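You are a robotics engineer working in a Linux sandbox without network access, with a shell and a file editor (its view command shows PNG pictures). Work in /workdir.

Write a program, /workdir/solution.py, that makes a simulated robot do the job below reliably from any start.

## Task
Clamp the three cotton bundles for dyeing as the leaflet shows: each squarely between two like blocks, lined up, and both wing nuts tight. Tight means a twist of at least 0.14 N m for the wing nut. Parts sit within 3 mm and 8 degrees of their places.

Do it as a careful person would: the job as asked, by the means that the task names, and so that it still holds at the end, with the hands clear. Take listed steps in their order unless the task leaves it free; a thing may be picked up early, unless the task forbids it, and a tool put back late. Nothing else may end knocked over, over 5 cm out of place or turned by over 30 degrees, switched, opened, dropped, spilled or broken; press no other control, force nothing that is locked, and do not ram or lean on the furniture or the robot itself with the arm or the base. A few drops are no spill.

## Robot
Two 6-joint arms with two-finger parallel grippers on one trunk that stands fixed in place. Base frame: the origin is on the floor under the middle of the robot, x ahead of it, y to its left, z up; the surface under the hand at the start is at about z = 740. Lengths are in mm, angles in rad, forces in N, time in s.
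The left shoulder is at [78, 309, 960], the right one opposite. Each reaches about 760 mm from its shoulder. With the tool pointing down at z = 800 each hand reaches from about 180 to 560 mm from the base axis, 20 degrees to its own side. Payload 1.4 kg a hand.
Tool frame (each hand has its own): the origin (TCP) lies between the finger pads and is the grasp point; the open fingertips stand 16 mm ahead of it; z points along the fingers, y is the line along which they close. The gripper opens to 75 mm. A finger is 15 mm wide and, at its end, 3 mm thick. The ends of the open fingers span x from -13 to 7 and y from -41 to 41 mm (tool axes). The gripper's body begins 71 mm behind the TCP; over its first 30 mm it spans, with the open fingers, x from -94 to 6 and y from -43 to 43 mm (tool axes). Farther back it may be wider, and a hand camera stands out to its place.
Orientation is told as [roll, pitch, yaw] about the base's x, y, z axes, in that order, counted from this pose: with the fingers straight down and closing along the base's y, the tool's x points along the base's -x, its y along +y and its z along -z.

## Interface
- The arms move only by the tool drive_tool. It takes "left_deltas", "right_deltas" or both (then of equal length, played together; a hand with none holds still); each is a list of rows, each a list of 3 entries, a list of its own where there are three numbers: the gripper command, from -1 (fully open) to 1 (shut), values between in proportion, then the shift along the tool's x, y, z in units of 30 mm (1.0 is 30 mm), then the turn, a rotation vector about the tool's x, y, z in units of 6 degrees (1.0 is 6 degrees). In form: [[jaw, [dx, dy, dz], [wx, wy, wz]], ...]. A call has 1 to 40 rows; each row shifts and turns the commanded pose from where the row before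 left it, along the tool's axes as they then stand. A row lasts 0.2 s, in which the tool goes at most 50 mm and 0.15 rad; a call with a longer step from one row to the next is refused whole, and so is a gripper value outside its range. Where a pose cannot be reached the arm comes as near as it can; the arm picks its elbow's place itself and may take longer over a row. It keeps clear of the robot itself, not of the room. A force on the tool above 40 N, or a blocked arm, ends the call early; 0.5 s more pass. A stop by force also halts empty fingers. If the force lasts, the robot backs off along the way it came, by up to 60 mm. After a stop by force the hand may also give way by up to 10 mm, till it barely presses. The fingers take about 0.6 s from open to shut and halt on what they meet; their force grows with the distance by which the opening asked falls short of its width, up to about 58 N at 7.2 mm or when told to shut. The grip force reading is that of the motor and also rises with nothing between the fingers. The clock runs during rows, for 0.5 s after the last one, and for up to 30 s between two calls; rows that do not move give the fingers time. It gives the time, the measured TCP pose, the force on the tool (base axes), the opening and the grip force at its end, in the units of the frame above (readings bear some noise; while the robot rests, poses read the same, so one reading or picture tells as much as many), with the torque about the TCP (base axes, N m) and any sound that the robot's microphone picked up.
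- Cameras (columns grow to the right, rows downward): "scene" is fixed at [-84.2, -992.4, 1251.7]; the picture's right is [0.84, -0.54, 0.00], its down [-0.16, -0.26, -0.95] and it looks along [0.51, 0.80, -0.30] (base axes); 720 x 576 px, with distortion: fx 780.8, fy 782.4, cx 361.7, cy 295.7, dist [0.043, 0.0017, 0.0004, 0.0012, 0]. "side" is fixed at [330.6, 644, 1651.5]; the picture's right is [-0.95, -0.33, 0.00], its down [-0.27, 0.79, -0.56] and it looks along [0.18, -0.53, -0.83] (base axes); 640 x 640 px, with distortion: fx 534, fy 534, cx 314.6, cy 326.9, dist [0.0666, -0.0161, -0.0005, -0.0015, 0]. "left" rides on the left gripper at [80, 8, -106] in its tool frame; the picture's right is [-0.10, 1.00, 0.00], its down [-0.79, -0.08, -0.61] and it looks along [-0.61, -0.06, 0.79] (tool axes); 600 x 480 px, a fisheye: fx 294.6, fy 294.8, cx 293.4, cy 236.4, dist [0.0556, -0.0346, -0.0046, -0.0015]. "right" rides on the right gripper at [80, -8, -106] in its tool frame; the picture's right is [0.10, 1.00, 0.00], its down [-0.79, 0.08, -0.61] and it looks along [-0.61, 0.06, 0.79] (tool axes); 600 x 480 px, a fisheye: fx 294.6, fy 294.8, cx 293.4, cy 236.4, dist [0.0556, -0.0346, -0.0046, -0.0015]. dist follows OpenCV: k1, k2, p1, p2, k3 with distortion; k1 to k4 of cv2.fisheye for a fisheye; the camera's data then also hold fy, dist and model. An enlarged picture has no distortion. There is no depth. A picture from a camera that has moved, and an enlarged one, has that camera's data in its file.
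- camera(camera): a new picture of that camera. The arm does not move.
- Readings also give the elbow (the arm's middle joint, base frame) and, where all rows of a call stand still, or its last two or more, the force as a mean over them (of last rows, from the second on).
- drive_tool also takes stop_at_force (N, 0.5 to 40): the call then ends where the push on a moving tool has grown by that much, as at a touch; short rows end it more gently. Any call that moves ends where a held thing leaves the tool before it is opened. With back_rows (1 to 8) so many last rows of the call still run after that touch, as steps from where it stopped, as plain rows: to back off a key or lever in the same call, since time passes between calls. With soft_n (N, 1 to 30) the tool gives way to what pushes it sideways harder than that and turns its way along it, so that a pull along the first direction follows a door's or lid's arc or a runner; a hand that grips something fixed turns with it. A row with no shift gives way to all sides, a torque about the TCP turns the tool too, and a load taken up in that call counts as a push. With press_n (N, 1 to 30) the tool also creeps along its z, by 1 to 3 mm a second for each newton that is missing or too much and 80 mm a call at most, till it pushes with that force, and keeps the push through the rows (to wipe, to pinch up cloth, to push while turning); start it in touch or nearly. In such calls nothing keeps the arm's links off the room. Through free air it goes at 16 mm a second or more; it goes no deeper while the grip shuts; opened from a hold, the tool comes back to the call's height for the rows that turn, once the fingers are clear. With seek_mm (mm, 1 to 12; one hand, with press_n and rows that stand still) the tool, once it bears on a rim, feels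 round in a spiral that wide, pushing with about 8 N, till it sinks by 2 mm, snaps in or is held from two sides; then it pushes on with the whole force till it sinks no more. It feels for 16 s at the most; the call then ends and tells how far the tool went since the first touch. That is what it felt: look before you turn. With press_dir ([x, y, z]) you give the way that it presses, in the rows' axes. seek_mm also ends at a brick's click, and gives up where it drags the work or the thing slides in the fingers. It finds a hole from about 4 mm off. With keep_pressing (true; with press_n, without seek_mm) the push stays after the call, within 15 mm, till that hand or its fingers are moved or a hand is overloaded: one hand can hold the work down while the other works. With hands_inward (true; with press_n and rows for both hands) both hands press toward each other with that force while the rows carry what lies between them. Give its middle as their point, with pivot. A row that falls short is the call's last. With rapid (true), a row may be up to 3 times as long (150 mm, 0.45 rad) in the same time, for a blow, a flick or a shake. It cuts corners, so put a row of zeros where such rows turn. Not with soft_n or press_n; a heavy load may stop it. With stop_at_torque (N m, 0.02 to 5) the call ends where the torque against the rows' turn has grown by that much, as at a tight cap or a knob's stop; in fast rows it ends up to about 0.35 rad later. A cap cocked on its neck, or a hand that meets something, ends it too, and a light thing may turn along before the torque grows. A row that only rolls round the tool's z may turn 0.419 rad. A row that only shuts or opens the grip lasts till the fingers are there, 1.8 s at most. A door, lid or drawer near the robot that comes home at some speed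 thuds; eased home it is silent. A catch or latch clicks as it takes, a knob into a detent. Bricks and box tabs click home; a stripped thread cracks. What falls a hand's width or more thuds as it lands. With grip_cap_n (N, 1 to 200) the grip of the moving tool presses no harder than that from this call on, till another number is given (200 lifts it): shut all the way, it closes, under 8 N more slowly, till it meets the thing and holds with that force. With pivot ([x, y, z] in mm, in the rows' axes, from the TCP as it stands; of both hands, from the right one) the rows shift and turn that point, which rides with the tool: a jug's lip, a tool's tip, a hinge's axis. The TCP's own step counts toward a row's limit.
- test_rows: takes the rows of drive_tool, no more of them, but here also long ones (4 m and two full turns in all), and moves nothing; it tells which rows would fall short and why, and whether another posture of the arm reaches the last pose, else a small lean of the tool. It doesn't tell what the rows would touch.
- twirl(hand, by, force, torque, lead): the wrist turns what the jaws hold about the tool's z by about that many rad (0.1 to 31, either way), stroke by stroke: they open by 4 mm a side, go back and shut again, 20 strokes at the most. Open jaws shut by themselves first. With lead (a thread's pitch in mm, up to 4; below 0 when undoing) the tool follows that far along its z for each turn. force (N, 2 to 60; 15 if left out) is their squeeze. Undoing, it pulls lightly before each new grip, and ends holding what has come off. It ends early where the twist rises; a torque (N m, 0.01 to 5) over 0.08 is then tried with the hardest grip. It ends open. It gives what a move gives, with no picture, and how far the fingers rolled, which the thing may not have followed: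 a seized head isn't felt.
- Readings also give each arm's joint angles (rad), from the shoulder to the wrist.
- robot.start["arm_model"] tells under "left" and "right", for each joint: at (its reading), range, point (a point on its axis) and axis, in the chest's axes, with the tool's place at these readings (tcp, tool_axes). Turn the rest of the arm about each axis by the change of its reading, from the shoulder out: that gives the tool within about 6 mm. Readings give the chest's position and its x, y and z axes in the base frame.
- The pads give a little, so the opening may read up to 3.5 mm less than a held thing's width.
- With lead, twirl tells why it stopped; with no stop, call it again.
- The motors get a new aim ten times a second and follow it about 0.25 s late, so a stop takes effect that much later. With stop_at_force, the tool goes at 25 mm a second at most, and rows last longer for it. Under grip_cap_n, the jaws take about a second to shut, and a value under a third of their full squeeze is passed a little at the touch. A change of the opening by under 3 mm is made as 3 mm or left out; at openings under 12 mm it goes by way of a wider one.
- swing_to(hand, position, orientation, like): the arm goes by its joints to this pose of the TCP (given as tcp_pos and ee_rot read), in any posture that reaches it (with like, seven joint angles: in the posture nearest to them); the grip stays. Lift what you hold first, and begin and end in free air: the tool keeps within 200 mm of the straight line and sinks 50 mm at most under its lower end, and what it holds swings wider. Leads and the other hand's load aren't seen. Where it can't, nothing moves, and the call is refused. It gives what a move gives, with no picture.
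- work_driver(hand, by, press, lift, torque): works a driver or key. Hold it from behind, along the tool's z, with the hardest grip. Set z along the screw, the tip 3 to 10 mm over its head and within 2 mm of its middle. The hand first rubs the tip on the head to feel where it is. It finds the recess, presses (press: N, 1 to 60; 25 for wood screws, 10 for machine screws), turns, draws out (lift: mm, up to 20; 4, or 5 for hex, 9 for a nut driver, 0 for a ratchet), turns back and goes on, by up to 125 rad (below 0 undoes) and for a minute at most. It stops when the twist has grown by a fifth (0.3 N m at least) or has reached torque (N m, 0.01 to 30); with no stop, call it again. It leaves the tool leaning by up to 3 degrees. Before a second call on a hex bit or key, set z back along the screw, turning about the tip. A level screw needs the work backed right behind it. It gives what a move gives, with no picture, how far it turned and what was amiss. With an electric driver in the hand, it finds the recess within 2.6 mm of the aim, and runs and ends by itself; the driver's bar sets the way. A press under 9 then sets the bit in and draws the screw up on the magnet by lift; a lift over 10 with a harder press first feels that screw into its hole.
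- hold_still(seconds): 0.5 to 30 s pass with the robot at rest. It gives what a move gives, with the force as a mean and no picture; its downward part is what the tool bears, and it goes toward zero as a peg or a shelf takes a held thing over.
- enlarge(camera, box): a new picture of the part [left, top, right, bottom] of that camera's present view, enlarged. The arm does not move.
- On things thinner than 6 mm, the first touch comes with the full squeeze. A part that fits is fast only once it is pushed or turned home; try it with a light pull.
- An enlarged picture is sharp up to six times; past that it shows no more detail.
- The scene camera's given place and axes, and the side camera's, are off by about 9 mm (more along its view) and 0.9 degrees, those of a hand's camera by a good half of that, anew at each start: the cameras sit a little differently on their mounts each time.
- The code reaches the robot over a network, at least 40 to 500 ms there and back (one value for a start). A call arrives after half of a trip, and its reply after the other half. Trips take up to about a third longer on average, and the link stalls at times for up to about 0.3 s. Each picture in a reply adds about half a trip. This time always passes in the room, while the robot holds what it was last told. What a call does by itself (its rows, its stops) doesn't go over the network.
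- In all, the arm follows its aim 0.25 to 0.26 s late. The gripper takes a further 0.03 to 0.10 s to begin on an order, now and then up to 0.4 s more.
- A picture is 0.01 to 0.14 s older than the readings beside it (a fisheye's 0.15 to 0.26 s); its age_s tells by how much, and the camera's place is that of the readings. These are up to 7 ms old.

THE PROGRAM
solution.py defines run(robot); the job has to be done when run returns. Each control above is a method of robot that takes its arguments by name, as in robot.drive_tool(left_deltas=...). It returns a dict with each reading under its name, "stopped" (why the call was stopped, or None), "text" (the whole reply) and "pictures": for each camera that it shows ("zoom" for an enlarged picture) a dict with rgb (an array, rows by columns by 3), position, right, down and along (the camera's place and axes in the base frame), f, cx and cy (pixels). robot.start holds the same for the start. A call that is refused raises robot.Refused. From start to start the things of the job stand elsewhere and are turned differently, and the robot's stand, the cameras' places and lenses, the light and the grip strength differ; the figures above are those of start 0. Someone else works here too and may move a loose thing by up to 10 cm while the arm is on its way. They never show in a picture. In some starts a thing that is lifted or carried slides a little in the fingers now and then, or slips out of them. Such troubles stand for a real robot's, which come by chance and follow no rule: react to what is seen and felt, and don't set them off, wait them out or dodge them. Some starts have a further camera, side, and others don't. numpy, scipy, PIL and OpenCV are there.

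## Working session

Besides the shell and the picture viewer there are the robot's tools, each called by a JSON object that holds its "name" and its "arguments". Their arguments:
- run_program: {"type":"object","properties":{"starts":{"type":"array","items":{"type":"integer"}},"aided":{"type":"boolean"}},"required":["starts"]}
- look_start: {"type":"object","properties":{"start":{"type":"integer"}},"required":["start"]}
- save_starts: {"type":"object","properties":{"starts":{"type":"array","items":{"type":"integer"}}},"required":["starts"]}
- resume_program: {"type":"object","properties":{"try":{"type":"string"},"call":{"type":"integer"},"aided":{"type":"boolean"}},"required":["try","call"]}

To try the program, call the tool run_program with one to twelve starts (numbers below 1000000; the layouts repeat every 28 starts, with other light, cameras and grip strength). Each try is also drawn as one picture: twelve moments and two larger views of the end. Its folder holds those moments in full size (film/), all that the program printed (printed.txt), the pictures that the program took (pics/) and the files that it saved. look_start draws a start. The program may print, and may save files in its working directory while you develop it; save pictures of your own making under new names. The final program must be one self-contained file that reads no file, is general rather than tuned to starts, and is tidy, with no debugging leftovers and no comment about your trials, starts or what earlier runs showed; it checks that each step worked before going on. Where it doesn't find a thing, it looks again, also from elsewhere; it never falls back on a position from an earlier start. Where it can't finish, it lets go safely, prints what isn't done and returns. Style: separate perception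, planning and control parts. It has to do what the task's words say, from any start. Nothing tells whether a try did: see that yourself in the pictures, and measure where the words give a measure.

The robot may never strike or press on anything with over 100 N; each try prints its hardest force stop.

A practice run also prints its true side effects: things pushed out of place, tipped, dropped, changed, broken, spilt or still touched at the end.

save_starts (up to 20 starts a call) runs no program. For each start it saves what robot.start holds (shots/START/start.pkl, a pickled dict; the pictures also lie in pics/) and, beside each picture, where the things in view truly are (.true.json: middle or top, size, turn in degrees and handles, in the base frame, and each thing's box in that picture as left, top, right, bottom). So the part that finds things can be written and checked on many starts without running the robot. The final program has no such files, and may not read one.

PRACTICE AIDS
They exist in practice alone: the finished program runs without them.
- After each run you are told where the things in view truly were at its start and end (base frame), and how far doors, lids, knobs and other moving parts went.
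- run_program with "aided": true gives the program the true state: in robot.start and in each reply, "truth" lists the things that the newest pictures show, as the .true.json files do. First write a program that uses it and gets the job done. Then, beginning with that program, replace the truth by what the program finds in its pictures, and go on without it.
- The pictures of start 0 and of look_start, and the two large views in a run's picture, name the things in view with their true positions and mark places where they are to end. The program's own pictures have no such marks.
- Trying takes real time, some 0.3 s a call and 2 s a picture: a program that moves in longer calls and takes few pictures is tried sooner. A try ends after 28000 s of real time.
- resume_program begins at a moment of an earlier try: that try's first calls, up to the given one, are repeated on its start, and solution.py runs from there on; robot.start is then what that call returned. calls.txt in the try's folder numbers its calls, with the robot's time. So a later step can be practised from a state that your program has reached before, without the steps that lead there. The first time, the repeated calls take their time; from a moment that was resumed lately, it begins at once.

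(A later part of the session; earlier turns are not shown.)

```bash
cd /workdir; cat dev/p2_vision.py dev/p3_arm.py
```

```text
# ======================================================================================
# Perception: fitting shapes to pictures
# ======================================================================================

def ramp(value, low, high):
    return np.clip((value - low) / (high - low), 0, 1)


def colour_share(rgb, name):
    """How much each pixel looks like the named kind of part, or like the table (0 to 1)."""
    r, g, b = np.moveaxis(rgb, -1, 0)
    top = rgb.max(-1) + 8
    if name == 'table':
        return ramp((np.minimum(g, b) - r) / top, 0.08, 0.20) * ramp((b - g) / top, 0.36, 0.24)
    if name == 'round':
        return ramp((r - g) / top, 0.15, 0.45) * ramp((g - b) / (np.abs(r - b) + 8), 0.22, 0.12)
    if name == 'square':
        return ramp((np.minimum(r, g) - b) / top, 0.28, 0.42) * ramp((r - g) / top, 0.32, 0.22)
    if name == 'triangle':
        return ramp((b - np.maximum(r, g)) / top, 0.16, 0.34)
    if name == 'bundle':
        return ramp((top - 8 - rgb.min(-1)) / top, 0.22, 0.10) * ramp(top, 70, 110)
    if name == 'bar':
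        return ramp((r - g) / top, 0.03, 0.18) * ramp((g - b) / (np.abs(r - b) + 4), 0.03, 0.13)
    if name == 'finger':
        return ramp(top, 75, 45)
    if name == 'base':
        return ramp((r - g) / top, -0.14, -0.04) * ramp(top, 50, 80)
    return 1 - colour_share(rgb, 'table')


def sample(image, uv):
    uv = np.ascontiguousarray(uv, np.float32)
    return cv2.remap(image, uv[..., 0], uv[..., 1], cv2.INTER_LINEAR, borderMode=cv2.BORDER_REPLICATE)


class View:
    """A picture with its lens.  Whatever stands in `screens` hides the things behind it."""

    def __init__(self, picture):
        self.rgb = np.asarray(picture['rgb'], np.float32)
        self.focal = np.array([picture['f'], picture.get('fy', picture['f'])])
        self.centre = np.array([picture['cx'], picture['cy']])
        self.fisheye = picture['dist'] if picture.get('model') == 'fisheye' else None
        self.size = np.array(self.rgb.shape[1::-1])
        axes = np.column_stack([picture['right'], picture['down'], picture['along']])
        self.pose = pose(Rotation.from_matrix(axes).as_matrix(), picture['position'])
        self.screens = []                # (shape, pose in the camera's frame, margin)
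        self._shares = {}

    def _fisheye_radius(self, angle):
        return angle * np.polyval([*self.fisheye[::-1], 1.0], angle * angle)

    def pixels(self, points):
        """Pixels of points given in the camera's frame."""
        if self.fisheye is None:
            return points[..., :2] / np.maximum(points[..., 2:], 1e-3) * self.focal + self.centre
        radius = np.hypot(points[..., 0], points[..., 1]) + 1e-9
        angle = np.minimum(np.arctan2(radius, points[..., 2]), 1.25)
        return points[..., :2] * (self._fisheye_radius(angle) / radius)[..., None] * self.focal + self.centre

    def rays(self, uv):
        flat = (np.asarray(uv, float) - self.centre) / self.focal
        if self.fisheye is None:
            return unit(np.concatenate([flat, np.ones_like(flat[..., :1])], -1))
        angles = np.linspace(0, 1.25, 200)
        angle = np.interp(np.linalg.norm(flat, axis=-1), self._fisheye_radius(angles), angles)
        return np.concatenate([unit(flat) * np.sin(angle)[..., None], np.cos(angle)[..., None]], -1)

    def on_level(self, uv, z):
        """Where in the room the pixels' lines of sight come down to the height z."""
        rays = self.rays(uv) @ self.pose[:3, :3].T
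        return self.pose[:3, 3] + rays * ((z - self.pose[2, 3]) / np.minimum(rays[..., 2:], -1e-3))

    def scale(self, point):
        """Pixels to a millimetre at a point in the camera's frame."""
        return self.focal[0] / length(point)

    def shows(self, points, border=4):
        """Which of the points in the camera's frame lie in the picture and are not hidden."""
        uv = self.pixels(points)
        seen = ((uv >= border) & (uv < self.size - border)).all(1) & (unit(points)[:, 2] > 0.5)
        for shape, place, margin in self.screens:
            back = inverse(place)
            seen &= ~shape.hides(back[:3, 3], apply(back, points), margin)
        return seen

    def share(self, name):
        if name not in self._shares:
            self._shares[name] = colour_share(cv2.GaussianBlur(self.rgb, (0, 0), 0.8), name)
        return self._shares[name]


@dataclass
class Edges:
    """The edge points of a shape that a view shows; normals point outward on the outline."""
    points: np.ndarray
    uv: np.ndarray
    normals: np.ndarray
    outline: np.ndarray
    half_widths: np.ndarray              # in pixels, where a point is the middle of a rod
    shown: float                         # their share of all the edges that face the camera


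def project_edges(view, shape, place):
    rows = shape.edges(inverse(place)[:3, 3])
    seen = view.shows(apply(place, rows[:, :3]))
    points, tangents, outward, radii = np.split(rows[seen], (3, 6, 9), axis=1)
    in_camera = apply(place, points)
    uv = view.pixels(in_camera)
    along = unit(view.pixels(apply(place, points + 0.1 * tangents)) - uv)
    normals = along[:, ::-1] * (1, -1)
    side = ((view.pixels(apply(place, points + 0.1 * outward)) - uv) * normals).sum(1)
    normals[side < 0] *= -1
    sideways = unit(np.cross(in_camera, tangents @ place[:3, :3].T))
    half_widths = np.abs(((view.pixels(in_camera + radii * sideways) - uv) * normals).sum(1))
    return Edges(points, uv, normals, outward.any(1), half_widths, float(seen.mean()))


def colour_slope(view, uv, normals, offsets):
    """The colour along each normal at evenly spaced offsets, and its rate of change."""
    line = uv[:, None] + normals[:, None] * offsets[:, None]
    along = (normals[:, ::-1] * (1, -1))[:, None]
    profile = sum(sample(view.rgb, line + k * along) for k in (-1.2, 0, 1.2)) / 3
    step = offsets[1] - offsets[0]
    return profile, gaussian_filter1d(profile, 0.8 / step, axis=1, order=1) / step


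def edge_strength(view, uv, normals, offsets):
    profile, slope = colour_slope(view, uv, normals, offsets)
    return np.linalg.norm(slope, axis=2) * np.sqrt(150 / (profile.max(2) + 25))


def rod_strength(view, uv, normals, half_widths, offsets):
    """How well a grey strip of the given width on a coloured ground fits at each offset."""
    def colour_at(across):
        line = uv[:, None] + normals[:, None] * (offsets + across[:, None])[..., None]
        along = (normals[:, ::-1] * (1, -1))[:, None]
        rgb = sum(sample(view.rgb, line + k * along) for k in (-1.5, 0, 1.5)) / 3
        return (rgb - rgb.mean(2, keepdims=True)) / (rgb.mean(2, keepdims=True) + 60)

    gap = 0.8 + 0.15 * half_widths
    steps = []
    for side in (-1, 1):
        inner, outer = (np.linalg.norm(colour_at(side * (0.93 * half_widths + k * gap)), axis=2) for k in (-1, 1))
        steps.append(np.maximum(outer - inner, 0))
    return gaussian_filter1d(150 * np.sqrt(steps[0] * steps[1]), 1.5, axis=1)


def find_edges(view, shape, edges, reach):
    """The offset along its normal to the picture's edge for each edge point, and its weight."""
    offsets = np.arange(-reach - 2, reach + 2.01, 0.5)
    strength = edge_strength(view, edges.uv, edges.normals, offsets)
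    rods = edges.half_widths > 0
    if rods.any():
        strength[rods] = rod_strength(view, edges.uv[rods], edges.normals[rods], edges.half_widths[rods], offsets)
    peaks = (strength >= np.roll(strength, 1, 1)) & (strength > np.roll(strength, -1, 1))
    peaks &= np.abs(offsets) <= reach
    merit = np.minimum(strength, 12 + 0.25 * strength) * peaks
    if edges.outline.any():
        line = edges.uv[:, None] + edges.normals[:, None] * offsets[:, None]
        inner, outer = (sample(view.share(shape.name), line + k * edges.normals[:, None]) for k in (-2.5, 2.5))
        merit *= np.where(edges.outline[:, None], 0.3 + np.clip(inner - outer, -0.25, 0.7), 1)
    best = np.argmax(merit * np.exp(-(offsets / reach) ** 2), axis=1).clip(1, len(offsets) - 2)
    rows = np.arange(len(best))
    a, b, c = (strength[rows, best + k] for k in (-1, 0, 1))
    fine = np.clip(0.5 * (a - c) / np.minimum(a - 2 * b + c, -1e-6), -1, 1)
    return offsets[best] + 0.5 * fine, ramp(merit[rows, best], 1.5, 8)


@dataclass
class Fit:
    """A shape's pose in a camera's frame, and what the picture says of a small twist from there."""
    place: np.ndarray
    support: float                       # the share of its edge points that lie on an edge
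    shown: float
    information: np.ndarray
    pull: np.ndarray                     # the information times the twist that the picture asks for


def edge_jacobian(view, edges, place):
    """The edge points' pixels, and how they move with a twist and with a swelling of the outline."""
    uv = view.pixels(apply(place, edges.points))
    slopes = np.stack([((view.pixels(apply(place, edges.points + 0.05 * axis)) - uv) * edges.normals).sum(1)
                       for axis in np.eye(3)], 1) / 0.05
    return uv, np.c_[slopes, np.cross(edges.points, slopes), edges.outline]


def refine(view, shape, place, anchor, doubt, reach):
    """Fit the shape's edges to the picture's; `doubt` is the covariance about `anchor`, in its axes."""
    prior = np.linalg.inv(doubt)
    for reach in [*np.geomspace(reach, 2.5, 2 + int(2.5 * math.log(reach / 2.5))), 2.0]:
        edges = project_edges(view, shape, place)
        if len(edges.uv) < 12:
            return Fit(place, 0.0, edges.shown, np.zeros((6, 6)), np.zeros(6))
        grain = 0.3 + 0.08 * view.scale(apply(place, edges.points).mean(0))
        offsets, weights = find_edges(view, shape, edges, reach)
        targets = edges.uv + offsets[:, None] * edges.normals
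        swelling = 0.0
        for scale in (0.6 * reach, 0.35 * reach, 0.3 * reach):
            uv, jacobian = edge_jacobian(view, edges, place)
            misses = ((targets - uv) * edges.normals).sum(1)
            trust = weights / (1 + ((misses - swelling * edges.outline) / max(scale, grain)) ** 2)
            weighted = jacobian * trust[:, None] / (4 * grain ** 2)
            full, pull = weighted.T @ jacobian, weighted.T @ misses
            stiffness = full[6, 6] + 1 / grain ** 2
            information = full[:6, :6] - np.outer(full[6, :6], full[6, :6]) / stiffness
            reduced = pull[:6] - full[6, :6] * pull[6] / stiffness
            step = np.linalg.solve(information + prior, reduced + prior @ twist_between(place, anchor))
            swelling = (pull[6] - full[6, :6] @ step) / stiffness
            place = place @ twist_pose(step)
    close = np.exp(-(misses / (0.5 + 2 * grain)) ** 2)
    return Fit(place, float(np.mean(weights * close)), edges.shown, information, reduced - information @ step)


def slide_to_match(view, shape, place, reach):
    """Slide the shape across the picture by up to `reach` pixels; gives the best score and pose."""
    edges = project_edges(view, shape, place)
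    if len(edges.uv) < 12:
        return -1.0, place
    some = np.flatnonzero(edges.half_widths == 0)[::max(1, len(edges.uv) // 110)]
    uv, normals, outline = edges.uv[some], edges.normals[some], edges.outline[some]
    step = max(1.0, reach / 20)
    grid = np.arange(-reach, reach + 0.01, step)
    slides = np.stack(np.meshgrid(grid, grid), -1).reshape(-1, 2)
    at = uv[:, None] + slides
    gap = (1.0 + step) * normals[:, None]
    across = np.linalg.norm(sample(view.rgb, at + gap) - sample(view.rgb, at - gap), axis=2)
    gap = gap[..., ::-1] * (1, -1)
    along = np.linalg.norm(sample(view.rgb, at + gap) - sample(view.rgb, at - gap), axis=2)
    score = ramp(across - along, 4, 40).mean(0)
    if outline.any():
        at, gap = at[outline], (2.0 + step) * normals[outline, None]
        share = view.share(shape.name)
        score += (sample(share, at - gap) - sample(share, at + gap)).mean(0)
    score *= 1 - 0.1 * (slides ** 2).sum(1) / reach ** 2
    best = int(np.argmax(score))
    middle = uv.mean(0)
    before, after = view.rays([middle, middle + slides[best]])
    distance = length(apply(place, edges.points).mean(0))
    return float(score[best]), shift(*(after - before) * distance) @ place


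def match(view, shape, expected, doubt):
    """The best fit of the shape about its expected pose in the camera's frame."""
    scale = view.scale(expected[:3, 3])
    slide = np.clip(3.5 * scale * math.sqrt(np.linalg.eigvalsh(doubt[:3, :3])[-1]), 5, 130)
    yaw_range = min(2.5 * math.sqrt(doubt[5, 5]), shape.symmetry / 2)
    count = int(yaw_range / max(5 / (scale * shape.radius), 0.05 if shape.radius > 60 else 0.2) + 0.5)
    slid = [slide_to_match(view, shape, expected @ turn(z=yaw), slide)
            for yaw in np.linspace(-yaw_range, yaw_range, 2 * count + 3)[1:-1]]
    turning = math.sqrt(np.trace(doubt[3:5, 3:5]) + min(doubt[5, 5], 0.05 ** 2))
    reach = np.clip(scale * shape.radius * 2 * turning + slide / 15, 4, 20)
    fits = [refine(view, shape, place, expected, 4 * doubt, reach)
            for _, place in sorted(slid, key=lambda s: -s[0])[:3]]
    return max(fits, key=lambda fit: fit.support)


def colour_match(view, shape, place):
    """How far the inside of the shape's outline has the shape's colour."""
    edges = project_edges(view, shape, place)
    if not edges.outline.any():
        return 1.0
    inside = (edges.uv - 3 * edges.normals)[edges.outline]
    return float(sample(view.share(shape.name), inside[None]).mean())


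def patches(view, shape):
    """Poses in the room for the patches that have the shape's colour and size and lie on the table."""
    mask = (view.share(shape.name) > 0.5).astype(np.uint8)
    if shape is NUT:
        mask = cv2.morphologyEx(mask, cv2.MORPH_CLOSE, np.ones((3, 3)))
    else:
        mask = cv2.morphologyEx(mask, cv2.MORPH_OPEN, np.ones((7, 7) if shape is BASE else (3, 3)))
    long, short = np.sort(np.ptp(shape.corners[:, :2], axis=0))[::-1]
    least = 0.4 if shape is NUT else 0.75
    count, labels, stats, _ = cv2.connectedComponentsWithStats(mask)
    for label in np.flatnonzero(stats[1:, cv2.CC_STAT_AREA] >= 25) + 1:
        patch = (labels == label).astype(np.uint8)
        around = cv2.dilate(patch, np.ones((11, 11))) > cv2.dilate(patch, np.ones((5, 5)))
        ground = view.on_level(np.argwhere(patch)[:, ::-1], TABLE_Z + 12)
        middle, sides, angle = cv2.minAreaRect(ground[:, :2].astype(np.float32))
        if (view.share('table')[around].mean() > 0.45
                and least * long < max(sides) < 1.2 * long + 35 and least * short < min(sides) < 1.2 * short + 35):
            yield level_pose(*middle, TABLE_Z, angle * DEG + (math.pi / 2 if sides[1] > sides[0] else 0))


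# ======================================================================================
# Perception: one estimate of the arms' errors and the parts' places
# ======================================================================================

UNKNOWNS = 132


class Estimate:
    """A Kalman filter over everything that the pictures tell about."""

    def __init__(self):
        self.covariance = np.zeros((UNKNOWNS, UNKNOWNS))
        self.unknowns = []

    def doubt(self, uncertain):
        return uncertain.slope @ self.covariance @ uncertain.slope.T + np.diag(np.square([0.1] * 3 + [0.001] * 3))

    def weigh(self, uncertain, fit):
        """The correction of all unknowns that a fit of this pose asks for, its gain, and its surprise."""
        doubt = self.doubt(uncertain)
        damping = np.linalg.inv(np.eye(6) + fit.information @ doubt)
        force = damping @ (fit.information @ twist_between(uncertain.value, fit.place) + fit.pull)
        spread = self.covariance @ uncertain.slope.T
        return spread @ force, spread @ damping @ fit.information @ spread.T, math.sqrt(abs(force @ doubt @ force))

    def absorb(self, uncertain, fit):
        correction, gain, _ = self.weigh(uncertain, fit)
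        self.covariance -= (gain + gain.T) / 2
        for unknown in self.unknowns:
            unknown.correct(correction[unknown.rows])


class Uncertain:
    """A pose, and how a small twist of it depends on the estimate's unknowns."""

    def __init__(self, value, rows=slice(0, 0), slope=0.0):
        self.value = value
        self.slope = np.zeros((6, UNKNOWNS))
        self.slope[:, rows] = slope

    def __matmul__(self, other):
        return Uncertain(self.value @ other.value, slice(None), adjoint(inverse(other.value)) @ self.slope + other.slope)

    def inverse(self):
        return Uncertain(inverse(self.value), slice(None), -adjoint(self.value) @ self.slope)


class Unknown:
    """A pose or a list of numbers in the estimate; a spread is a list of standard deviations."""

    def __init__(self, estimate, value, spread):
        first = estimate.unknowns[-1].rows.stop if estimate.unknowns else 0
        self.rows = slice(first, first + len(spread))
        self.covariance = estimate.covariance
        self.value = value
        self.loosen(spread)
        estimate.unknowns.append(self)

    def loosen(self, spread, kept=1.0):
        self.covariance[self.rows] *= kept
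        self.covariance[:, self.rows] *= kept
        self.covariance[self.rows, self.rows] += np.diag(np.square(spread))

    def reset(self, value, spread):
        self.value = value
        self.loosen(spread, kept=0.0)

    def correct(self, step):
        self.value = self.value + step if self.value.ndim == 1 else self.value @ twist_pose(step)

    def uncertain(self):
        return Uncertain(self.value, self.rows, np.eye(6))


def spread(sideways, up, tilt, yaw):
    """Standard deviations of a twist, from millimetres and degrees."""
    return np.array([sideways, sideways, up, tilt * DEG, tilt * DEG, yaw * DEG])


SHOULDER_OUT, UPPER_ARM, FOREARM, WRIST_LINK = 20.0, 264.0, 252.2, 74.0
WRIST_IN_TOOL = np.array([-44.0, 0.0, -166.3])
JOINT_RANGES = np.array([(-1.6, 1.6), (-1.2, 1.9), (0.36, 2.65), (-1.1, 1.70), (-1.35, 1.35), (-1.98, 1.98)])
ARM_ERRORS = np.r_[np.array([0.6, 1.0, 1.0, 4.0, 4.0, 6.0, 1.0, 1.0, 1.0, 0.25, 0.7, 0.25]) * DEG, 20, 20, 20]
DRIFT = spread(1.4, 1.0, 0.3, 0.25)


class Arm:
    """An arm's readings, and how its true pose differs from them.

    The joints are: azimuth, upper arm from upright, bend of elbow, bend of wrist, lean, roll.
    The errors are an offset for each, six terms of sag and a shift of the whole arm; what they
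    leave out is the drift, which holds only near the pose at which it was seen.
    """

    def __init__(self, name, estimate, reply):
        self.name = name
        self.side = 1 if name == 'left' else -1
        self.root = np.array([60.0, 300.0 * self.side, 960.0])
        self.errors = Unknown(estimate, np.zeros(len(ARM_ERRORS)), ARM_ERRORS)
        self.drift = Unknown(estimate, np.eye(4), DRIFT)
        self.mount = Unknown(estimate, np.eye(4), spread(4, 4, 0.5, 0.5))
        self.lens = self.read = None
        self.note(reply)
        usual = tool_pose(self.point(0.0, 420, 820), 0.0, 0.15)
        position_is_about_right = Fit(usual, 1.0, 1.0, np.diag([1 / 5 ** 2] * 3 + [0] * 3), np.zeros(6))
        estimate.absorb(self.uncertain(usual), position_is_about_right)

    def note(self, reply):
        turned = Rotation.from_euler('xyz', reply[self.name + '_ee_rot']).as_matrix()
        self.note_pose(pose(turned @ FINGERS_DOWN, reply[self.name + '_tcp_pos']))
        self.opening = reply[self.name + '_grip_width']

    def note_pose(self, read):
        if self.read is not None:
            step = twist_between(self.read, read)
            kept = math.exp(-(length(step[:3]) + 150 * length(step[3:])) / 150)
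            self.drift.value = blend(np.eye(4), self.drift.value, kept)
            self.drift.loosen(DRIFT * math.sqrt(1 - kept ** 2), kept)
        self.read = read

    def point(self, azimuth, radius, z):
        return np.r_[(self.root + radius * heading(azimuth))[:2], z]

    def polar(self, point):
        x, y = point[:2] - self.root[:2]
        return math.atan2(y, x), math.hypot(x, y)

    def joints(self, tool):
        """The joint angles for a pose; beyond the arm's length, those of the stretched arm."""
        x, y, z = apply(tool, WRIST_IN_TOOL) - self.root
        azimuth = math.atan2(y, x)
        local = rotation((0, 0, -azimuth)) @ tool[:3, :3]
        lean = math.asin(max(-1.0, min(1.0, local[1, 2])))
        slope = math.atan2(local[0, 2], local[2, 2]) % (2 * math.pi)
        roll = math.atan2(-local[1, 0], local[1, 1])
        out = math.hypot(x, y) - SHOULDER_OUT - WRIST_LINK * math.sin(slope)
        up = z - WRIST_LINK * math.cos(slope)
        cosine = (out * out + up * up - UPPER_ARM ** 2 - FOREARM ** 2) / (2 * UPPER_ARM * FOREARM)
        elbow = math.acos(max(-1.0, min(1.0, cosine)))
        upper = math.atan2(out, up) - math.atan2(FOREARM * math.sin(elbow), UPPER_ARM + FOREARM * math.cos(elbow))
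        return np.array([azimuth, upper, elbow, slope - upper - elbow, lean, roll])

    def forward(self, joints):
        azimuth, upper, elbow, wrist, lean, roll = joints
        slopes = np.cumsum([upper, elbow, wrist])
        links = np.array([UPPER_ARM, FOREARM, WRIST_LINK])
        centre = self.point(azimuth, SHOULDER_OUT + links @ np.sin(slopes), self.root[2] + links @ np.cos(slopes))
        turned = Rotation.from_euler('ZYX', (azimuth, slopes[2], -lean)).as_matrix() @ rotation((0, 0, -roll))
        return pose(turned, centre - turned @ WRIST_IN_TOOL)

    def true_pose(self, read, errors=None):
        errors = self.errors.value if errors is None else errors
        joints = self.joints(read)
        upper, forearm, hand = np.cumsum(joints[1:4])
        sag = errors[6:12] * np.sin([upper, forearm, hand, joints[5] + math.pi / 2, joints[4], joints[5]])
        bent = joints + errors[:6] + (0, sag[0], sag[1], sag[2] + sag[3], sag[4] + sag[5], 0)
        return shift(*errors[12:]) @ self.forward(bent) @ inverse(self.forward(joints)) @ read

    def reading_for(self, tool, rounds=3):
        """What the arm must read for the tool to truly stand at this pose."""
        read = tool
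        for _ in range(rounds):
            read = read @ inverse(self.true_pose(read) @ self.drift.value) @ tool
        return read

    def slack(self, tool):
        """How far the joints stay inside their ranges at this pose; below zero it is out of reach."""
        joints = self.joints(self.reading_for(tool, rounds=1))
        return float(np.minimum(joints - JOINT_RANGES[:, 0], JOINT_RANGES[:, 1] - joints).min())

    @property
    def pose(self):
        return self.true_pose(self.read) @ self.drift.value

    def uncertain(self, read=None):
        read = self.read if read is None else read
        tool = self.true_pose(read)
        slope = [twist_between(tool, self.true_pose(read, self.errors.value + 1e-4 * step)) / 1e-4
                 for step in np.eye(len(ARM_ERRORS))]
        return Uncertain(tool, self.errors.rows, np.transpose(slope)) @ self.drift.uncertain()

    def camera_in_tool(self):
        return Uncertain(self.lens) @ self.mount.uncertain()


ON_TABLE = spread(40, 0.3, 0.3, 60)
NUDGED = spread(2.5, 0.3, 0.3, 4)
IN_FINGERS = spread(2.5, 2.0, 3, 3)


class Part:
    """A thing of the job.  Its holder is None for the table, else the base or an arm."""

    def __init__(self, shape, estimate):
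        self.shape = shape
        self.local = Unknown(estimate, np.eye(4), ON_TABLE)
        self.holder = None
        self.found = False

    def put(self, holder, place, doubt):
        """From now on the part moves with this holder; `place` is its pose in the room."""
        self.holder = holder
        self.local.reset(place if holder is None else inverse(holder.pose) @ place, doubt)

    @property
    def pose(self):
        return self.local.value if self.holder is None else self.holder.pose @ self.local.value

    @property
    def position(self):
        return self.pose[:3, 3]

    def uncertain(self):
        return self.local.uncertain() if self.holder is None else self.holder.uncertain() @ self.local.uncertain()
```

```bash
cd /workdir; cat dev/p4_scene.py; cat dev/lib.py dev/common.py dev/t_plan.py dev/t_draw.py layouts.py
```

```text
# ======================================================================================
# Perception: looking with the hands' cameras
# ======================================================================================

GOOD_SUPPORT = 0.5
FISHEYE_SIZE = np.array([600, 480])


def flat_on_table(place):
    return level_pose(*place[:2, 3], TABLE_Z, yaw_of(place))


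class Scene:
    """All that is known of the arms, the table and the parts, and the ways to learn more."""

    def __init__(self, robot):
        self.robot = robot
        self.estimate = Estimate()
        self.arms = [Arm(name, self.estimate, robot.start) for name in ('left', 'right')]
        self.fisheyes = {arm: View(robot.start['pictures'][arm.name]) for arm in self.arms}
        kinds = BLOCKS * 2 + [BUNDLE] * 3 + [BAR, BASE] + [NUT] * 2
        self.parts = [Part(shape, self.estimate) for shape in kinds]
        self.base = self.parts[kinds.index(BASE)]
        self.table_outline = np.zeros((0, 2), np.float32)

    def standing(self, *but):
        """The parts whose places are known and that no hand holds."""
        return [part for part in self.parts if part.found and not isinstance(part.holder, Arm) and part not in but]

    def room_on_table(self, point):
        """How far a point lies inside the table's edge."""
        return cv2.pointPolygonTest(self.table_outline, (float(point[0]), float(point[1])), True)

    # ---------------------------------------------------------------- pictures

    def _view(self, arm, reply):
        view = View(next(iter(reply['pictures'].values())))
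        if arm.lens is None:
            arm.lens = inverse(arm.read) @ view.pose
        arm.note_pose(view.pose @ inverse(arm.lens))
        view.arm = arm
        return view

    def wide_view(self, arm):
        return self._view(arm, self.robot.camera(camera=arm.name))

    def close_view(self, arm, points, border):
        """An enlarged picture that holds the points in the room, with so many pixels about them."""
        uv = self.fisheyes[arm].pixels(apply(inverse(arm.pose @ arm.camera_in_tool().value), points))
        half = np.clip(np.ptp(uv, axis=0).max() / 2 + border, 50, 160)
        middle = np.clip((uv.min(0) + uv.max(0)) / 2, half, FISHEYE_SIZE - half)
        box = [int(side) for side in (*(middle - half), *(middle + half))]
        return self._view(arm, self.robot.enlarge(camera=arm.name, box=box))

    def _stage(self, view, part=None):
        """Give the view its present best pose, and as screens all that may hide the part."""
        tool = inverse(view.arm.camera_in_tool().value)
        view.pose = view.arm.pose @ inverse(tool)
        view.screens = [(finger_shape(round(view.arm.opening)), tool, 1.5), (PALM, tool, 2.0)]
        for other in self.parts:
            if part is not None and other.found and other is not part:
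                margin = 1.5 if other.position[2] > part.position[2] + 3 else -0.5
                view.screens.append((other.shape, inverse(view.pose) @ other.pose, margin))

    def _in_camera(self, view, part):
        if part.holder is view.arm:
            return view.arm.camera_in_tool().inverse() @ part.local.uncertain()
        return (view.arm.uncertain() @ view.arm.camera_in_tool()).inverse() @ part.uncertain()

    # ---------------------------------------------------------------- measuring

    def calibrate_camera(self, arm):
        """Learn from the open fingers where the camera sits on the hand."""
        view = self._view(arm, self.robot.enlarge(camera=arm.name, box=[170, 120, 430, 380]))
        expected = arm.camera_in_tool().inverse()
        view.screens = [(PALM, expected.value, 8.0)]
        fit = match(view, finger_shape(WIDEST_OPENING), expected.value, self.estimate.doubt(expected))
        if fit.support > 0.35:
            self.estimate.absorb(expected, fit)
        return fit.support > 0.35

    def shown(self, view, part):
        """The share of the part's edges that the view should show."""
        self._stage(view, part)
        return project_edges(view, part.shape, inverse(view.pose) @ part.pose).shown

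    def _fit(self, view, part):
        self._stage(view, part)
        expected = self._in_camera(view, part)
        fit = match(view, part.shape, expected.value, self.estimate.doubt(expected))
        if fit.shown < 0.12 or colour_match(view, part.shape, fit.place) < 0.5:
            fit.support = 0.0
        return fit

    def measure(self, view, part):
        """Look for the part about where it is thought to be, and learn from it if it is there."""
        fit = self._fit(view, part)
        if fit.support < GOOD_SUPPORT:
            return False
        expected = self._in_camera(view, part)
        if self.estimate.weigh(expected, fit)[2] > 4.5:
            part.local.loosen(3 * (NUDGED if part.holder is None else IN_FINGERS))
        self.estimate.absorb(self._in_camera(view, part), fit)
        return True

    def _adopt(self, view, part, guesses):
        """Give the part the place of a patch, if its shape fits there."""
        before, fits = part.pose, []
        for guess in guesses:
            part.put(None, guess, spread(5, 0.3, 0.3, 3 if part.shape.radius > 60 else 60))
            fits.append(self._fit(view, part))
        fit = max(fits, key=lambda fit: fit.support)
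        if fit.support < GOOD_SUPPORT + 0.1 or fit.shown < 0.7:
            part.put(None, before, ON_TABLE)
            return False
        part.put(None, flat_on_table(view.pose @ fit.place), ON_TABLE)
        self.estimate.absorb(self._in_camera(view, part), fit)
        part.found = True
        return True

    def _taken(self, view, place):
        """Whether a known part stands at this place or hides it."""
        point = place[:3, 3] + (0, 0, 10)
        for other in (part for part in self.parts if part.found):
            back = inverse(other.pose)
            if other.shape.hides(apply(back, view.pose[:3, 3]), apply(back, [point]), 7.0)[0]:
                return True
        return False

    def discover(self, view):
        """Search a wide view for the parts whose places are not known."""
        for shape in BLOCKS + [BUNDLE, BAR, BASE, NUT]:
            missing = [part for part in self.parts if part.shape is shape and not part.found]
            self._stage(view)
            for place in list(patches(view, shape))[:6] if missing else []:
                self._stage(view)
                clear = view.shows(apply(inverse(view.pose), [place[:3, 3]]))[0]
                if not missing or not clear or self._taken(view, place) or length(place[:3, 3] - view.pose[:3, 3]) > 560:
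                    continue
                part = min(missing, key=lambda part: length(part.position - place[:3, 3]))
                source = self.close_view(view.arm, [place[:3, 3] + (0, 0, 10)], 50) if shape is NUT else view
                if self._adopt(source, part, [place, place @ turn(z=math.pi)] if shape is BASE else [place]):
                    missing.remove(part)

    def _note_table(self, view):
        self._stage(view)
        mask = cv2.erode((view.share('table') > 0.7).astype(np.uint8), np.ones((7, 7)))
        _, labels, stats, _ = cv2.connectedComponentsWithStats(mask)
        large = np.isin(labels, np.flatnonzero(stats[1:, cv2.CC_STAT_AREA] > 3000) + 1)
        ground = view.on_level(np.argwhere(large)[::7, ::-1], TABLE_Z)
        ground = ground[np.linalg.norm(ground - view.pose[:3, 3], axis=1) < 500, :2].astype(np.float32)
        if len(ground):
            self.table_outline = cv2.convexHull(np.vstack([self.table_outline, ground]))[:, 0]

    def scan(self, arm):
        """Take a wide view: follow up the parts on the table, note which are gone, find missing ones."""
        view = self.wide_view(arm)
        seen = []
        for part in sorted(self.standing(), key=lambda part: length(part.position - arm.pose[:3, 3])):
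            shown = self.shown(view, part)
            distance = length(part.position - view.pose[:3, 3])
            if part.holder is not None or shown < 0.35 or distance > (200 if part.shape is NUT else 480):
                continue
            if self.measure(view, part):
                seen.append(part)
            elif shown > 0.75 and distance < 380:
                part.found = False
        unknown = [part for part in self.parts if not part.found]
        self.discover(view)
        seen += [part for part in unknown if part.found]
        if len(seen) > 1:
            self._note_table(view)
        return seen
import glob,os,pickle,sys
_d=os.path.dirname(os.path.abspath(__file__))
for _f in sorted(glob.glob(_d+'/p[0-9]_*.py')): exec(compile(open(_f).read(),_f,'exec'))
from mont import mont
sys.path.insert(0,'/workdir')
np.set_printoptions(precision=2,suppress=True,linewidth=200)
def overlay(view,items,S=2,crop=None):
    im=cv2.resize(view.rgb.astype(np.uint8),None,fx=S,fy=S,interpolation=cv2.INTER_CUBIC); allp=[]
    for shape,place in items:
        e=project_edges(view,shape,place); allp.append(e.uv)
        for p,o in zip(e.uv,e.outline): cv2.circle(im,tuple(int(round(x*16)) for x in (p+.5)*S-.5),14,(255,0,255) if o else (0,255,0),-1,cv2.LINE_AA,4)
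    if crop and len(np.vstack(allp)):
        p=np.vstack(allp)*S; c=(p.min(0)+p.max(0))/2; r=(p.max(0)-p.min(0)).max()/2+crop
        im=cv2.getRectSubPix(im,(int(2*r),int(2*r)),tuple(c))
    return im
def true_pose(t): return level_pose(t['centre'][0],t['centre'][1],t['foot_top_z'][0],t['yaw']*DEG)
def reading_pose(r,h): return pose(Rotation.from_euler('xyz',r[h+'_ee_rot']).as_matrix()@FINGERS_DOWN,r[h+'_tcp_pos'])
import numpy as np, pickle, math
from scipy.spatial.transform import Rotation as Rot
R0=np.diag([-1.,1,-1])
def rotv(v): return Rot.from_rotvec(v).as_matrix()
def logr(R): return Rot.from_matrix(R).as_rotvec()
def Rz(a): return rotv([0,0,a])
def Ry(a): return rotv([0,a,0])
def Rx(a): return rotv([a,0,0])
def pose(R,p):
    T=np.eye(4);T[:3,:3]=R;T[:3,3]=p;return T
def inv(T): return pose(T[:3,:3].T,-T[:3,:3].T@T[:3,3])
def from_reading(r,h): return pose(Rot.from_euler('xyz',r[h+'_ee_rot']).as_matrix()@R0,r[h+'_tcp_pos'])
def tool(p,yaw=0,pitch=0): return pose(Rz(yaw)@Ry(-pitch)@R0,p)
def rows_between(A,B,jaw,step=40,turn=0.12,n=None):
    w=logr(A[:3,:3].T@B[:3,:3]); d=B[:3,3]-A[:3,3]
    n=n or max(1,int(np.ceil(max(np.linalg.norm(d)/step,np.linalg.norm(w)/turn))))
    out=[]
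    for i in range(n):
        R=A[:3,:3]@rotv(w*i/n)
        out.append([float(jaw),(R.T@d/n/30).tolist(),(w/n/np.radians(6)).tolist()])
    return out
class Bot:
    def __init__(s,robot):
        s.r=robot; s.last=robot.start; s.cmd={h:from_reading(robot.start,h) for h in('left','right')}; s.jaw={'left':-1,'right':-1}; s.log=[]
    def rec(s,kind,r,**k):
        s.log.append((kind,k,r)); 
        if 'left_tcp_pos' in r: s.last=r
        return r
    def go(s,h,T,jaw=None,step=40,turn=0.12,n=None,wait=0,**kw):
        if jaw is not None: s.jaw[h]=jaw
        rows=rows_between(s.cmd[h],T,s.jaw[h],step,turn,n)+[[s.jaw[h],[0,0,0],[0,0,0]]]*wait
        r=s.r.drive_tool(**{h+'_deltas':rows},**kw); s.cmd[h]=T.copy()
        s.rec('go',r,h=h,T=T.copy())
        M=from_reading(r,h)
        s.p('go',h,'t',r['time'],'cmd',T[:3,3].round(1),'err',(M[:3,3]-T[:3,3]).round(1),np.degrees(logr(M[:3,:3]@T[:3,:3].T)).round(2),'F',r[h+'_force'],'w',r[h+'_grip_width'],r[h+'_gripper_force'],r['stopped'],list(r.get('pictures',{})))
        return r
    def p(s,*a): print(*a,file=open('log.txt','a'))
    def cam(s,c): return s.rec('cam',s.r.camera(camera=c),c=c)
    def zoom(s,c,box): return s.rec('zoom',s.r.enlarge(camera=c,box=[int(b) for b in box]),c=c,box=box)
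    def save(s): pickle.dump(s.log,open('log.pkl','wb'))
from lib import *
from layouts import truth,start
import time
class R: pass
def make(s):
    r=R(); r.start=start(s); sc=Scene(r); T=truth(s); P=[]
    for t in T:
        n=t['name']; k=[k for k in('round','square','triangle','bundle','bar','base','nut') if k in n]
        if not k: continue
        p=[p for p in sc.parts if p.shape.name==k[0] and not p.found][0]; p.put(None,true_pose(t),NUDGED); p.found=True
    # table outline from the start pictures
    for a in sc.arms:
        v=View(r.start['pictures'][a.name]); a.lens=inverse(a.read)@v.pose; v.arm=a; sc._note_table(v)
    pts=np.array([p.position[:2] for p in sc.parts if p.found],np.float32)
    sc.table_outline=cv2.convexHull(np.vstack([sc.table_outline,pts+[40,0]]).astype(np.float32))[:,0]
    return sc,[t for t in T if 'leaflet' in t['name']]
if __name__=='__main__':
  for s in map(int,sys.argv[1:]) if sys.argv[1:] else range(28):
    t0=time.time(); sc,lf=make(s); pl=Planner(sc); b=sc.base; out=[s,'miss',[p.shape.name for p in sc.parts if not p.found],'edge',int(sc.table_outline[:,0].min())]
    a=pl.builder(); st=pl.stretch(a,b.pose); out+=['stretch',int(st)]
    if st>0:
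        path,way=pl.base_move()
        if path is None: print(*out,'NO BASE MOVE'); continue
        m=pl.stud_grasp(path); out+=['->',(path[-1]-b.pose)[:2,3].astype(int),int(wrap(yaw_of(path[-1])-yaw_of(b.pose))/DEG),[p.shape.name for p in way],m and m.arm.name]
        for p in way:
            m=pl.relay(p,min(sc.arms,key=lambda a:pl.stretch(a,path[-1])),[(BASE,q) for q in path])
            if m: p.put(None,m.goal,NUDGED)
            else: out+=['STUCK']
        b.put(None,path[-1],NUDGED); a=pl.builder()
    out+=[a.name,'|']
    for p in sc.parts:
        if p is b or not p.found: continue
        g=b.pose@(shift(*POCKETS[p.shape.name],12) if p.shape in BLOCKS else shift(0,0,28) if p.shape is BUNDLE else shift(z=64) if p.shape is BAR else shift(130,0,87)); n=0
        while n<3 and not pl.direct(p,g,FINE_PITCHES,[b] if p.shape in(BAR,NUT) else []):
            m=pl.relay(p,a) if p.shape is not BAR else None
            if not m: n=9; break
            p.put(None,m.goal,NUDGED); n+=1
        if n: out.append(f'{p.shape.name}:{n}'+(f'({min(x.polar(p.position)[1] for x in sc.arms):.0f})' if n>2 else ''))
        p.found=False
    print(*out,'%.0fs'%(time.time()-t0),flush=True)
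from t_plan import *
def draw(sc,lf,title,extra=(),K=.3):
    im=np.full((int(720*K),int(1300*K),3),255,np.uint8); f=lambda p:np.array([[(780-x[1])*K,(880-x[0])*K] for x in p]).astype(np.int32)
    cv2.fillPoly(im,[f(sc.table_outline)],(215,240,240))
    for y in(300,-300):
        for r in(510,660): cv2.circle(im,tuple(int(v) for v in f([(60,y)])[0]),int(r*K),(170,170,170),1)
    col=dict(round=(220,0,0),square=(220,200,0),triangle=(0,0,220),bundle=(130,130,130),bar=(110,60,20),base=(230,180,110),nut=(0,0,0))
    for p in sc.parts:
        if p.found: cv2.fillPoly(im,[cv2.convexHull(f(apply(p.pose,p.shape.corners)))],col[p.shape.name])
    for sh,pl in extra: cv2.polylines(im,[cv2.convexHull(f(apply(pl,sh.corners)))],True,(255,0,255))
    for t in lf: cv2.polylines(im,[f(apply(true_pose(t),np.c_[rectangle(*t['size'][:2]),[0]*4]))],True,(0,150,0))
    cv2.putText(im,str(title),(3,16),0,.6,(0,0,0),2); return im
if __name__=='__main__':
    ims=[]
    for s in range(28):
        sc,lf=make(s); ims.append(draw(sc,lf,s))
    mont(ims,cols=5,w=390)
import json,glob,pickle,numpy as np
def truth(s):
    th={}
    for f in glob.glob(f'/workdir/shots/{s}/pics/*.true.json'):
        for t in json.load(open(f))['things']:
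            th[(t['name'],tuple(t['centre']))]=t
    return list(th.values())
def start(s): return pickle.load(open(f'/workdir/shots/{s}/start.pkl','rb'))
if __name__=='__main__':
    S=set()
    for s in range(28):
        T=truth(s); st=start(s)
        S|=set((t['name'],tuple(t['size']),tuple(t['foot_top_z'])) for t in T)
        L=np.array(st['arm_model']['left']['point'][0][:2]);R=np.array(st['arm_model']['right']['point'][0][:2])
        d=lambda p:(int(np.linalg.norm(p[:2]-L)),int(np.linalg.norm(p[:2]-R)))
        b=[t for t in T if 'base' in t['name']][0]; c=np.array(b['centre'][:2]); u=np.array([np.cos(np.radians(b['yaw'])),np.sin(np.radians(b['yaw']))])
        f=lambda n:[min(d(np.array(t['centre']))) for t in T if n in t['name']]
        print(s,L,'studs',d(c-130*u),d(c+130*u),'mid',d(c),'bar',[d(np.array(t['centre'])) for t in T if 'bar' in t['name']][0],'blk',max(f('block')),'bund',sorted(f('bundle')),'nut',f('nut'))
    print(S)
    for s in (0,5,9):
        m=start(s)['arm_model']['left']; print(m['range'])
```

```bash
cd /workdir; cat dev/p5_plan.py
```

```text
# ======================================================================================
# Planning
# ======================================================================================

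@dataclass
class Grip:
    """How a kind of part is held."""
    width: float
    force: float
    tip_height: float                    # of the fingertips over the part's underside
    yaw: float = 0.0                     # of the tool in the part's frame
    across: float = 0.0                  # from the part's origin to the middle between the jaws
    ahead: float = 0.0

    @property
    def opening(self):
        return min(WIDEST_OPENING, round(self.width + 22))


GRIPS = {'round': Grip(38, 30, 6.5), 'square': Grip(33, 30, 6.5), 'triangle': Grip(37.5, 30, 6.5, across=6.25),
         'bundle': Grip(52, 15, 4.5), 'bar': Grip(40, 55, 2.5, ahead=45), 'nut': Grip(36, 25, 6.0, yaw=math.pi / 2)}
STUD_GRIP = Grip(6, 55, 50)
PITCHES = np.array([14, 3, 24, 33, 41, 46]) * DEG
FINE_PITCHES = PITCHES[:3]
PAD_MIDDLE, FINGERTIP = np.array([-1.0, 0.0, 11.0]), np.array([6.5, 0.0, 16.0])
LOOK_HEIGHT = 45.0
EASY_REACH = 490.0


def likenesses(shape):
    return [turn(z=k * shape.symmetry) for k in range(round(2 * math.pi / shape.symmetry))]


def grasp_pose(grip, pitch, flip=0.0):
    """The tool's pose in the frame of a part that it grips."""
    tool = tool_pose((0, 0, 0), 0.0, pitch)
    tool[:3, 3] = grip.ahead - apply(tool, PAD_MIDDLE)[0], 0, grip.tip_height - apply(tool, FINGERTIP)[2]
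    return shift(y=grip.across) @ turn(z=grip.yaw + flip) @ tool


def tool_yaw(tool):
    return math.atan2(-tool[0, 1], tool[1, 1])


def gap(shape, place, part):
    """About the least distance between a shape at a pose and a part, if it is under 40 mm."""
    points = apply(place, shape.points)
    near = (points[:, 2] < part.position[2] + part.shape.height + 40) & \
        (np.linalg.norm(points[:, :2] - part.position[:2], axis=1) < part.shape.radius + 60)
    if not near.any():
        return 40.0
    return float(min(part.shape.distance(apply(inverse(part.pose), points[near])).min(),
                     shape.distance(apply(inverse(place) @ part.pose, part.shape.points)).min(), 40.0))


@dataclass
class Move:
    """An arm that takes a part by a grasp, and the pose to which it is to bring the part."""
    cost: float
    arm: Arm
    grasp: np.ndarray
    goal: np.ndarray


class Planner:
    """Chooses arms, grasps, places and paths from what the scene knows."""

    def __init__(self, scene):
        self.scene = scene

    def clearance(self, shape, place, *ignored):
        return min((gap(shape, place, part) for part in self.scene.standing(*ignored)), default=40.0)

    # ---------------------------------------------------------------- paths

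    @staticmethod
    def within_reach(arm, tool):
        """The pose, drawn toward the middle of the arm's range as far as need be."""
        for _ in range(30):
            if arm.slack(tool) > -0.02:
                break
            azimuth, radius = arm.polar(tool[:3, 3])
            tool = shift(*heading(azimuth) * (-5 if radius > 330 else 5)) @ tool
        return tool

    def sweep(self, arm, start, end):
        """Poses from start to end, round the arm's root and the way that the wrist can turn."""
        def unfold(tool):
            azimuth, radius = arm.polar(tool[:3, 3])
            yaw = azimuth + wrap(tool_yaw(tool) - azimuth)
            return np.array([azimuth, radius, tool[2, 3], yaw]), turn(z=-yaw) @ pose(tool[:3, :3])

        (first, first_lean), (last, last_lean) = unfold(start), unfold(end)
        count = 1 + int(max(length(end[:3, 3] - start[:3, 3]) / 30, abs(last[3] - first[3]) / 0.25))
        poses = []
        for share in np.linspace(0, 1, count + 1):
            azimuth, radius, z, yaw = first + (last - first) * share
            tool = level_pose(*arm.point(azimuth, radius, z), yaw) @ blend(first_lean, last_lean, share)
            poses.append(self.within_reach(arm, tool))
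        return poses

    def route(self, arm, goal):
        """Up, across and down to the goal, no higher than is needed to pass well clear of things."""
        start = arm.pose
        bodies = [(gripper_shape(5 * math.ceil(arm.opening / 5)), np.eye(4))]
        bodies += [(part.shape, part.local.value) for part in self.scene.parts if part.holder is arm]
        for height in TABLE_Z + np.array([40, 65, 90, 115, 135, 160]):
            path = self.sweep(arm, *(shift(z=max(0, height - tool[2, 3])) @ tool for tool in (start, goal)))
            if all(self.clearance(shape, tool @ local) > 14 for tool in path for shape, local in bodies):
                break
        return path

    # ---------------------------------------------------------------- grasps

    def strain(self, arm, tool, opening, *ignored):
        """How awkward it is to work at this pose of the tool; infinite where it cannot be done."""
        slack = arm.slack(tool)
        if slack < 0 or arm.slack(shift(z=30) @ tool) < -0.02:
            return math.inf
        gripper = gripper_shape(opening)
        clearance = self.clearance(gripper, tool, *ignored)
        if clearance < 2.5 or apply(tool, gripper.corners)[:, 2].min() < TABLE_Z + 1.5:
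            return math.inf
        return 4 * max(0.0, 0.2 - slack) + max(0.0, 1 - clearance / 12) + 0.15 * abs(arm.joints(tool)[5])

    def best_turn(self, arm, part, place, grasp, *ignored):
        """The least strain of holding the part at a place by this grasp, and the place turned to suit."""
        opening = GRIPS[part.shape.name].opening
        turned = [place @ like for like in likenesses(part.shape)[::2 if part.shape.name == 'round' else 1]]
        return min(((self.strain(arm, each @ grasp, opening, part, *ignored), each) for each in turned),
                   key=lambda option: option[0])

    def pickups(self, part, pitches):
        """For each arm and way to hold the part: its cost, the arm and the grasp."""
        grip = GRIPS[part.shape.name]
        for arm, pitch, flip in itertools.product(self.scene.arms, pitches, (0.0, math.pi)[:1 + bool(grip.across)]):
            if arm.polar(part.position)[1] < 720:
                grasp = grasp_pose(grip, pitch, flip)
                strain, turned = self.best_turn(arm, part, part.pose, grasp)
                if strain < math.inf:
                    yield strain + 2.5 * abs(pitch - PITCHES[0]), arm, inverse(part.pose) @ turned @ grasp

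    def direct(self, part, goal, pitches, ignored=()):
        """The easiest way to take the part to the goal in one go, or None."""
        moves = [Move(cost + self.best_turn(arm, part, goal, grasp, *ignored)[0], arm, grasp, goal)
                 for cost, arm, grasp in self.pickups(part, pitches)]
        return min((move for move in moves if move.cost < math.inf), key=lambda move: move.cost, default=None)

    def free_spots(self, part, kept_free=()):
        """Points on the table with room for the part, each with how much room there is."""
        grid = np.array([(x, y, TABLE_Z + 5) for x in range(240, 620, 20) for y in range(-640, 660, 20)], float)
        room = np.array([self.scene.room_on_table(point) for point in grid]) - 12
        for shape, place in [(other.shape, other.pose) for other in self.scene.standing(part)] + list(kept_free):
            room = np.minimum(room, shape.solids[0].distance(apply(inverse(place), grid)))
        room -= part.shape.radius
        return zip(grid[room > 12] - (0, 0, 5), room[room > 12])

    def relay(self, part, receiver, kept_free=()):
        """A move that sets the part down on the table where the receiving arm gets at it well, or None."""
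        pickups = sorted(self.pickups(part, PITCHES), key=lambda pickup: pickup[0])
        spots, moves = list(self.free_spots(part, kept_free)), []
        for arm in {pickup[1] for pickup in pickups}:
            def awkwardness(spot):
                point, room = spot
                return (max(0, abs(receiver.polar(point)[1] - 370) - 80) / 25 + max(0, arm.polar(point)[1] - 480) / 80
                        + max(0, 50 - room) / 15 + length(point - part.position) / 400)

            for spot in sorted(spots, key=awkwardness)[:8]:
                azimuths = [each.polar(spot[0])[0] for each in (arm, receiver)]
                goal = level_pose(*spot[0], np.mean(azimuths) - GRIPS[part.shape.name].yaw)
                moves += [Move(cost + awkwardness(spot) + self.best_turn(arm, part, goal, grasp)[0], arm, grasp, goal)
                          for cost, _, grasp in [pickup for pickup in pickups if pickup[1] is arm][:4]]
        return min((move for move in moves if move.cost < math.inf), key=lambda move: move.cost, default=None)

    # ---------------------------------------------------------------- the base

    @staticmethod
    def stretch(arm, base_pose):
        """By how much the studs lie outside the ring in which the arm works at ease."""
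        radii = [arm.polar(apply(base_pose, (x, 0, 0)))[1] for x in (*STUDS, 0)]
        return max(max(radii) - EASY_REACH, 260 - min(radii))

    def builder(self):
        """The arm that reaches the base best."""
        return min(self.scene.arms, key=lambda arm: self.stretch(arm, self.scene.base.pose))

    def base_move(self):
        """Where to slide the base so that one arm reaches both studs: the path, and the parts in its way."""
        base, best = self.scene.base, (math.inf, None, [])
        steps = range(-200, 201, 20)
        goals = [level_pose(*base.position + (x, y, 0), yaw_of(base.pose) + yaw * DEG)
                 for x in steps for y in steps for yaw in (0, -12, 12, -25, 25, -40, 40)]
        options = []
        for goal in goals:
            stretch = min(self.stretch(arm, goal) for arm in self.scene.arms)
            if stretch < -8:
                ends = apply(goal, [(x, 0, 0) for x in STUDS]) - apply(base.pose, [(x, 0, 0) for x in STUDS])
                twist = abs(wrap(yaw_of(goal) - yaw_of(base.pose)))
                options.append((np.linalg.norm(ends, axis=1).mean() + 100 * twist + 2 * max(0, stretch + 25), goal))
        for cost, goal in sorted(options, key=lambda option: option[0]):
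            if cost > best[0]:
                break
            if min(self.scene.room_on_table(corner) for corner in apply(goal, BASE.solids[0].vertices)) < 15:
                continue
            path = [blend(base.pose, goal, share) for share in np.linspace(0, 1, 6)[1:]]
            gaps = {part: [BASE.solids[0].distance(apply(inverse(place) @ part.pose, part.shape.corners)).min()
                           for place in path] for part in self.scene.standing(base) if part.holder is None}
            in_way = [part for part in gaps if min(gaps[part]) < 10 or gaps[part][-1] < 22]
            cost += sum(1000 if part.shape is BAR else 90 for part in in_way)
            best = min(best, (cost, path, in_way), key=lambda option: option[0])
        return best[1:]

    def stud_grasp(self, path):
        """The easiest arm and grasp by which to slide the base along the path, or None."""
        base, moves = self.scene.base, []
        for arm, x, pitch, yaw in itertools.product(self.scene.arms, STUDS, PITCHES[:4], np.arange(0, 360, 20) * DEG):
            grasp = shift(x) @ turn(z=yaw) @ grasp_pose(STUD_GRIP, pitch)
            cost = sum(self.strain(arm, place @ grasp, 40, base) for place in (base.pose, path[-1]))
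            travel = length((path[-1] @ grasp - base.pose @ grasp)[:3, 3])
            moves.append(Move(cost + pitch - travel / 30, arm, grasp, path[-1]))
        return min((move for move in moves if move.cost < math.inf), key=lambda move: move.cost, default=None)
```

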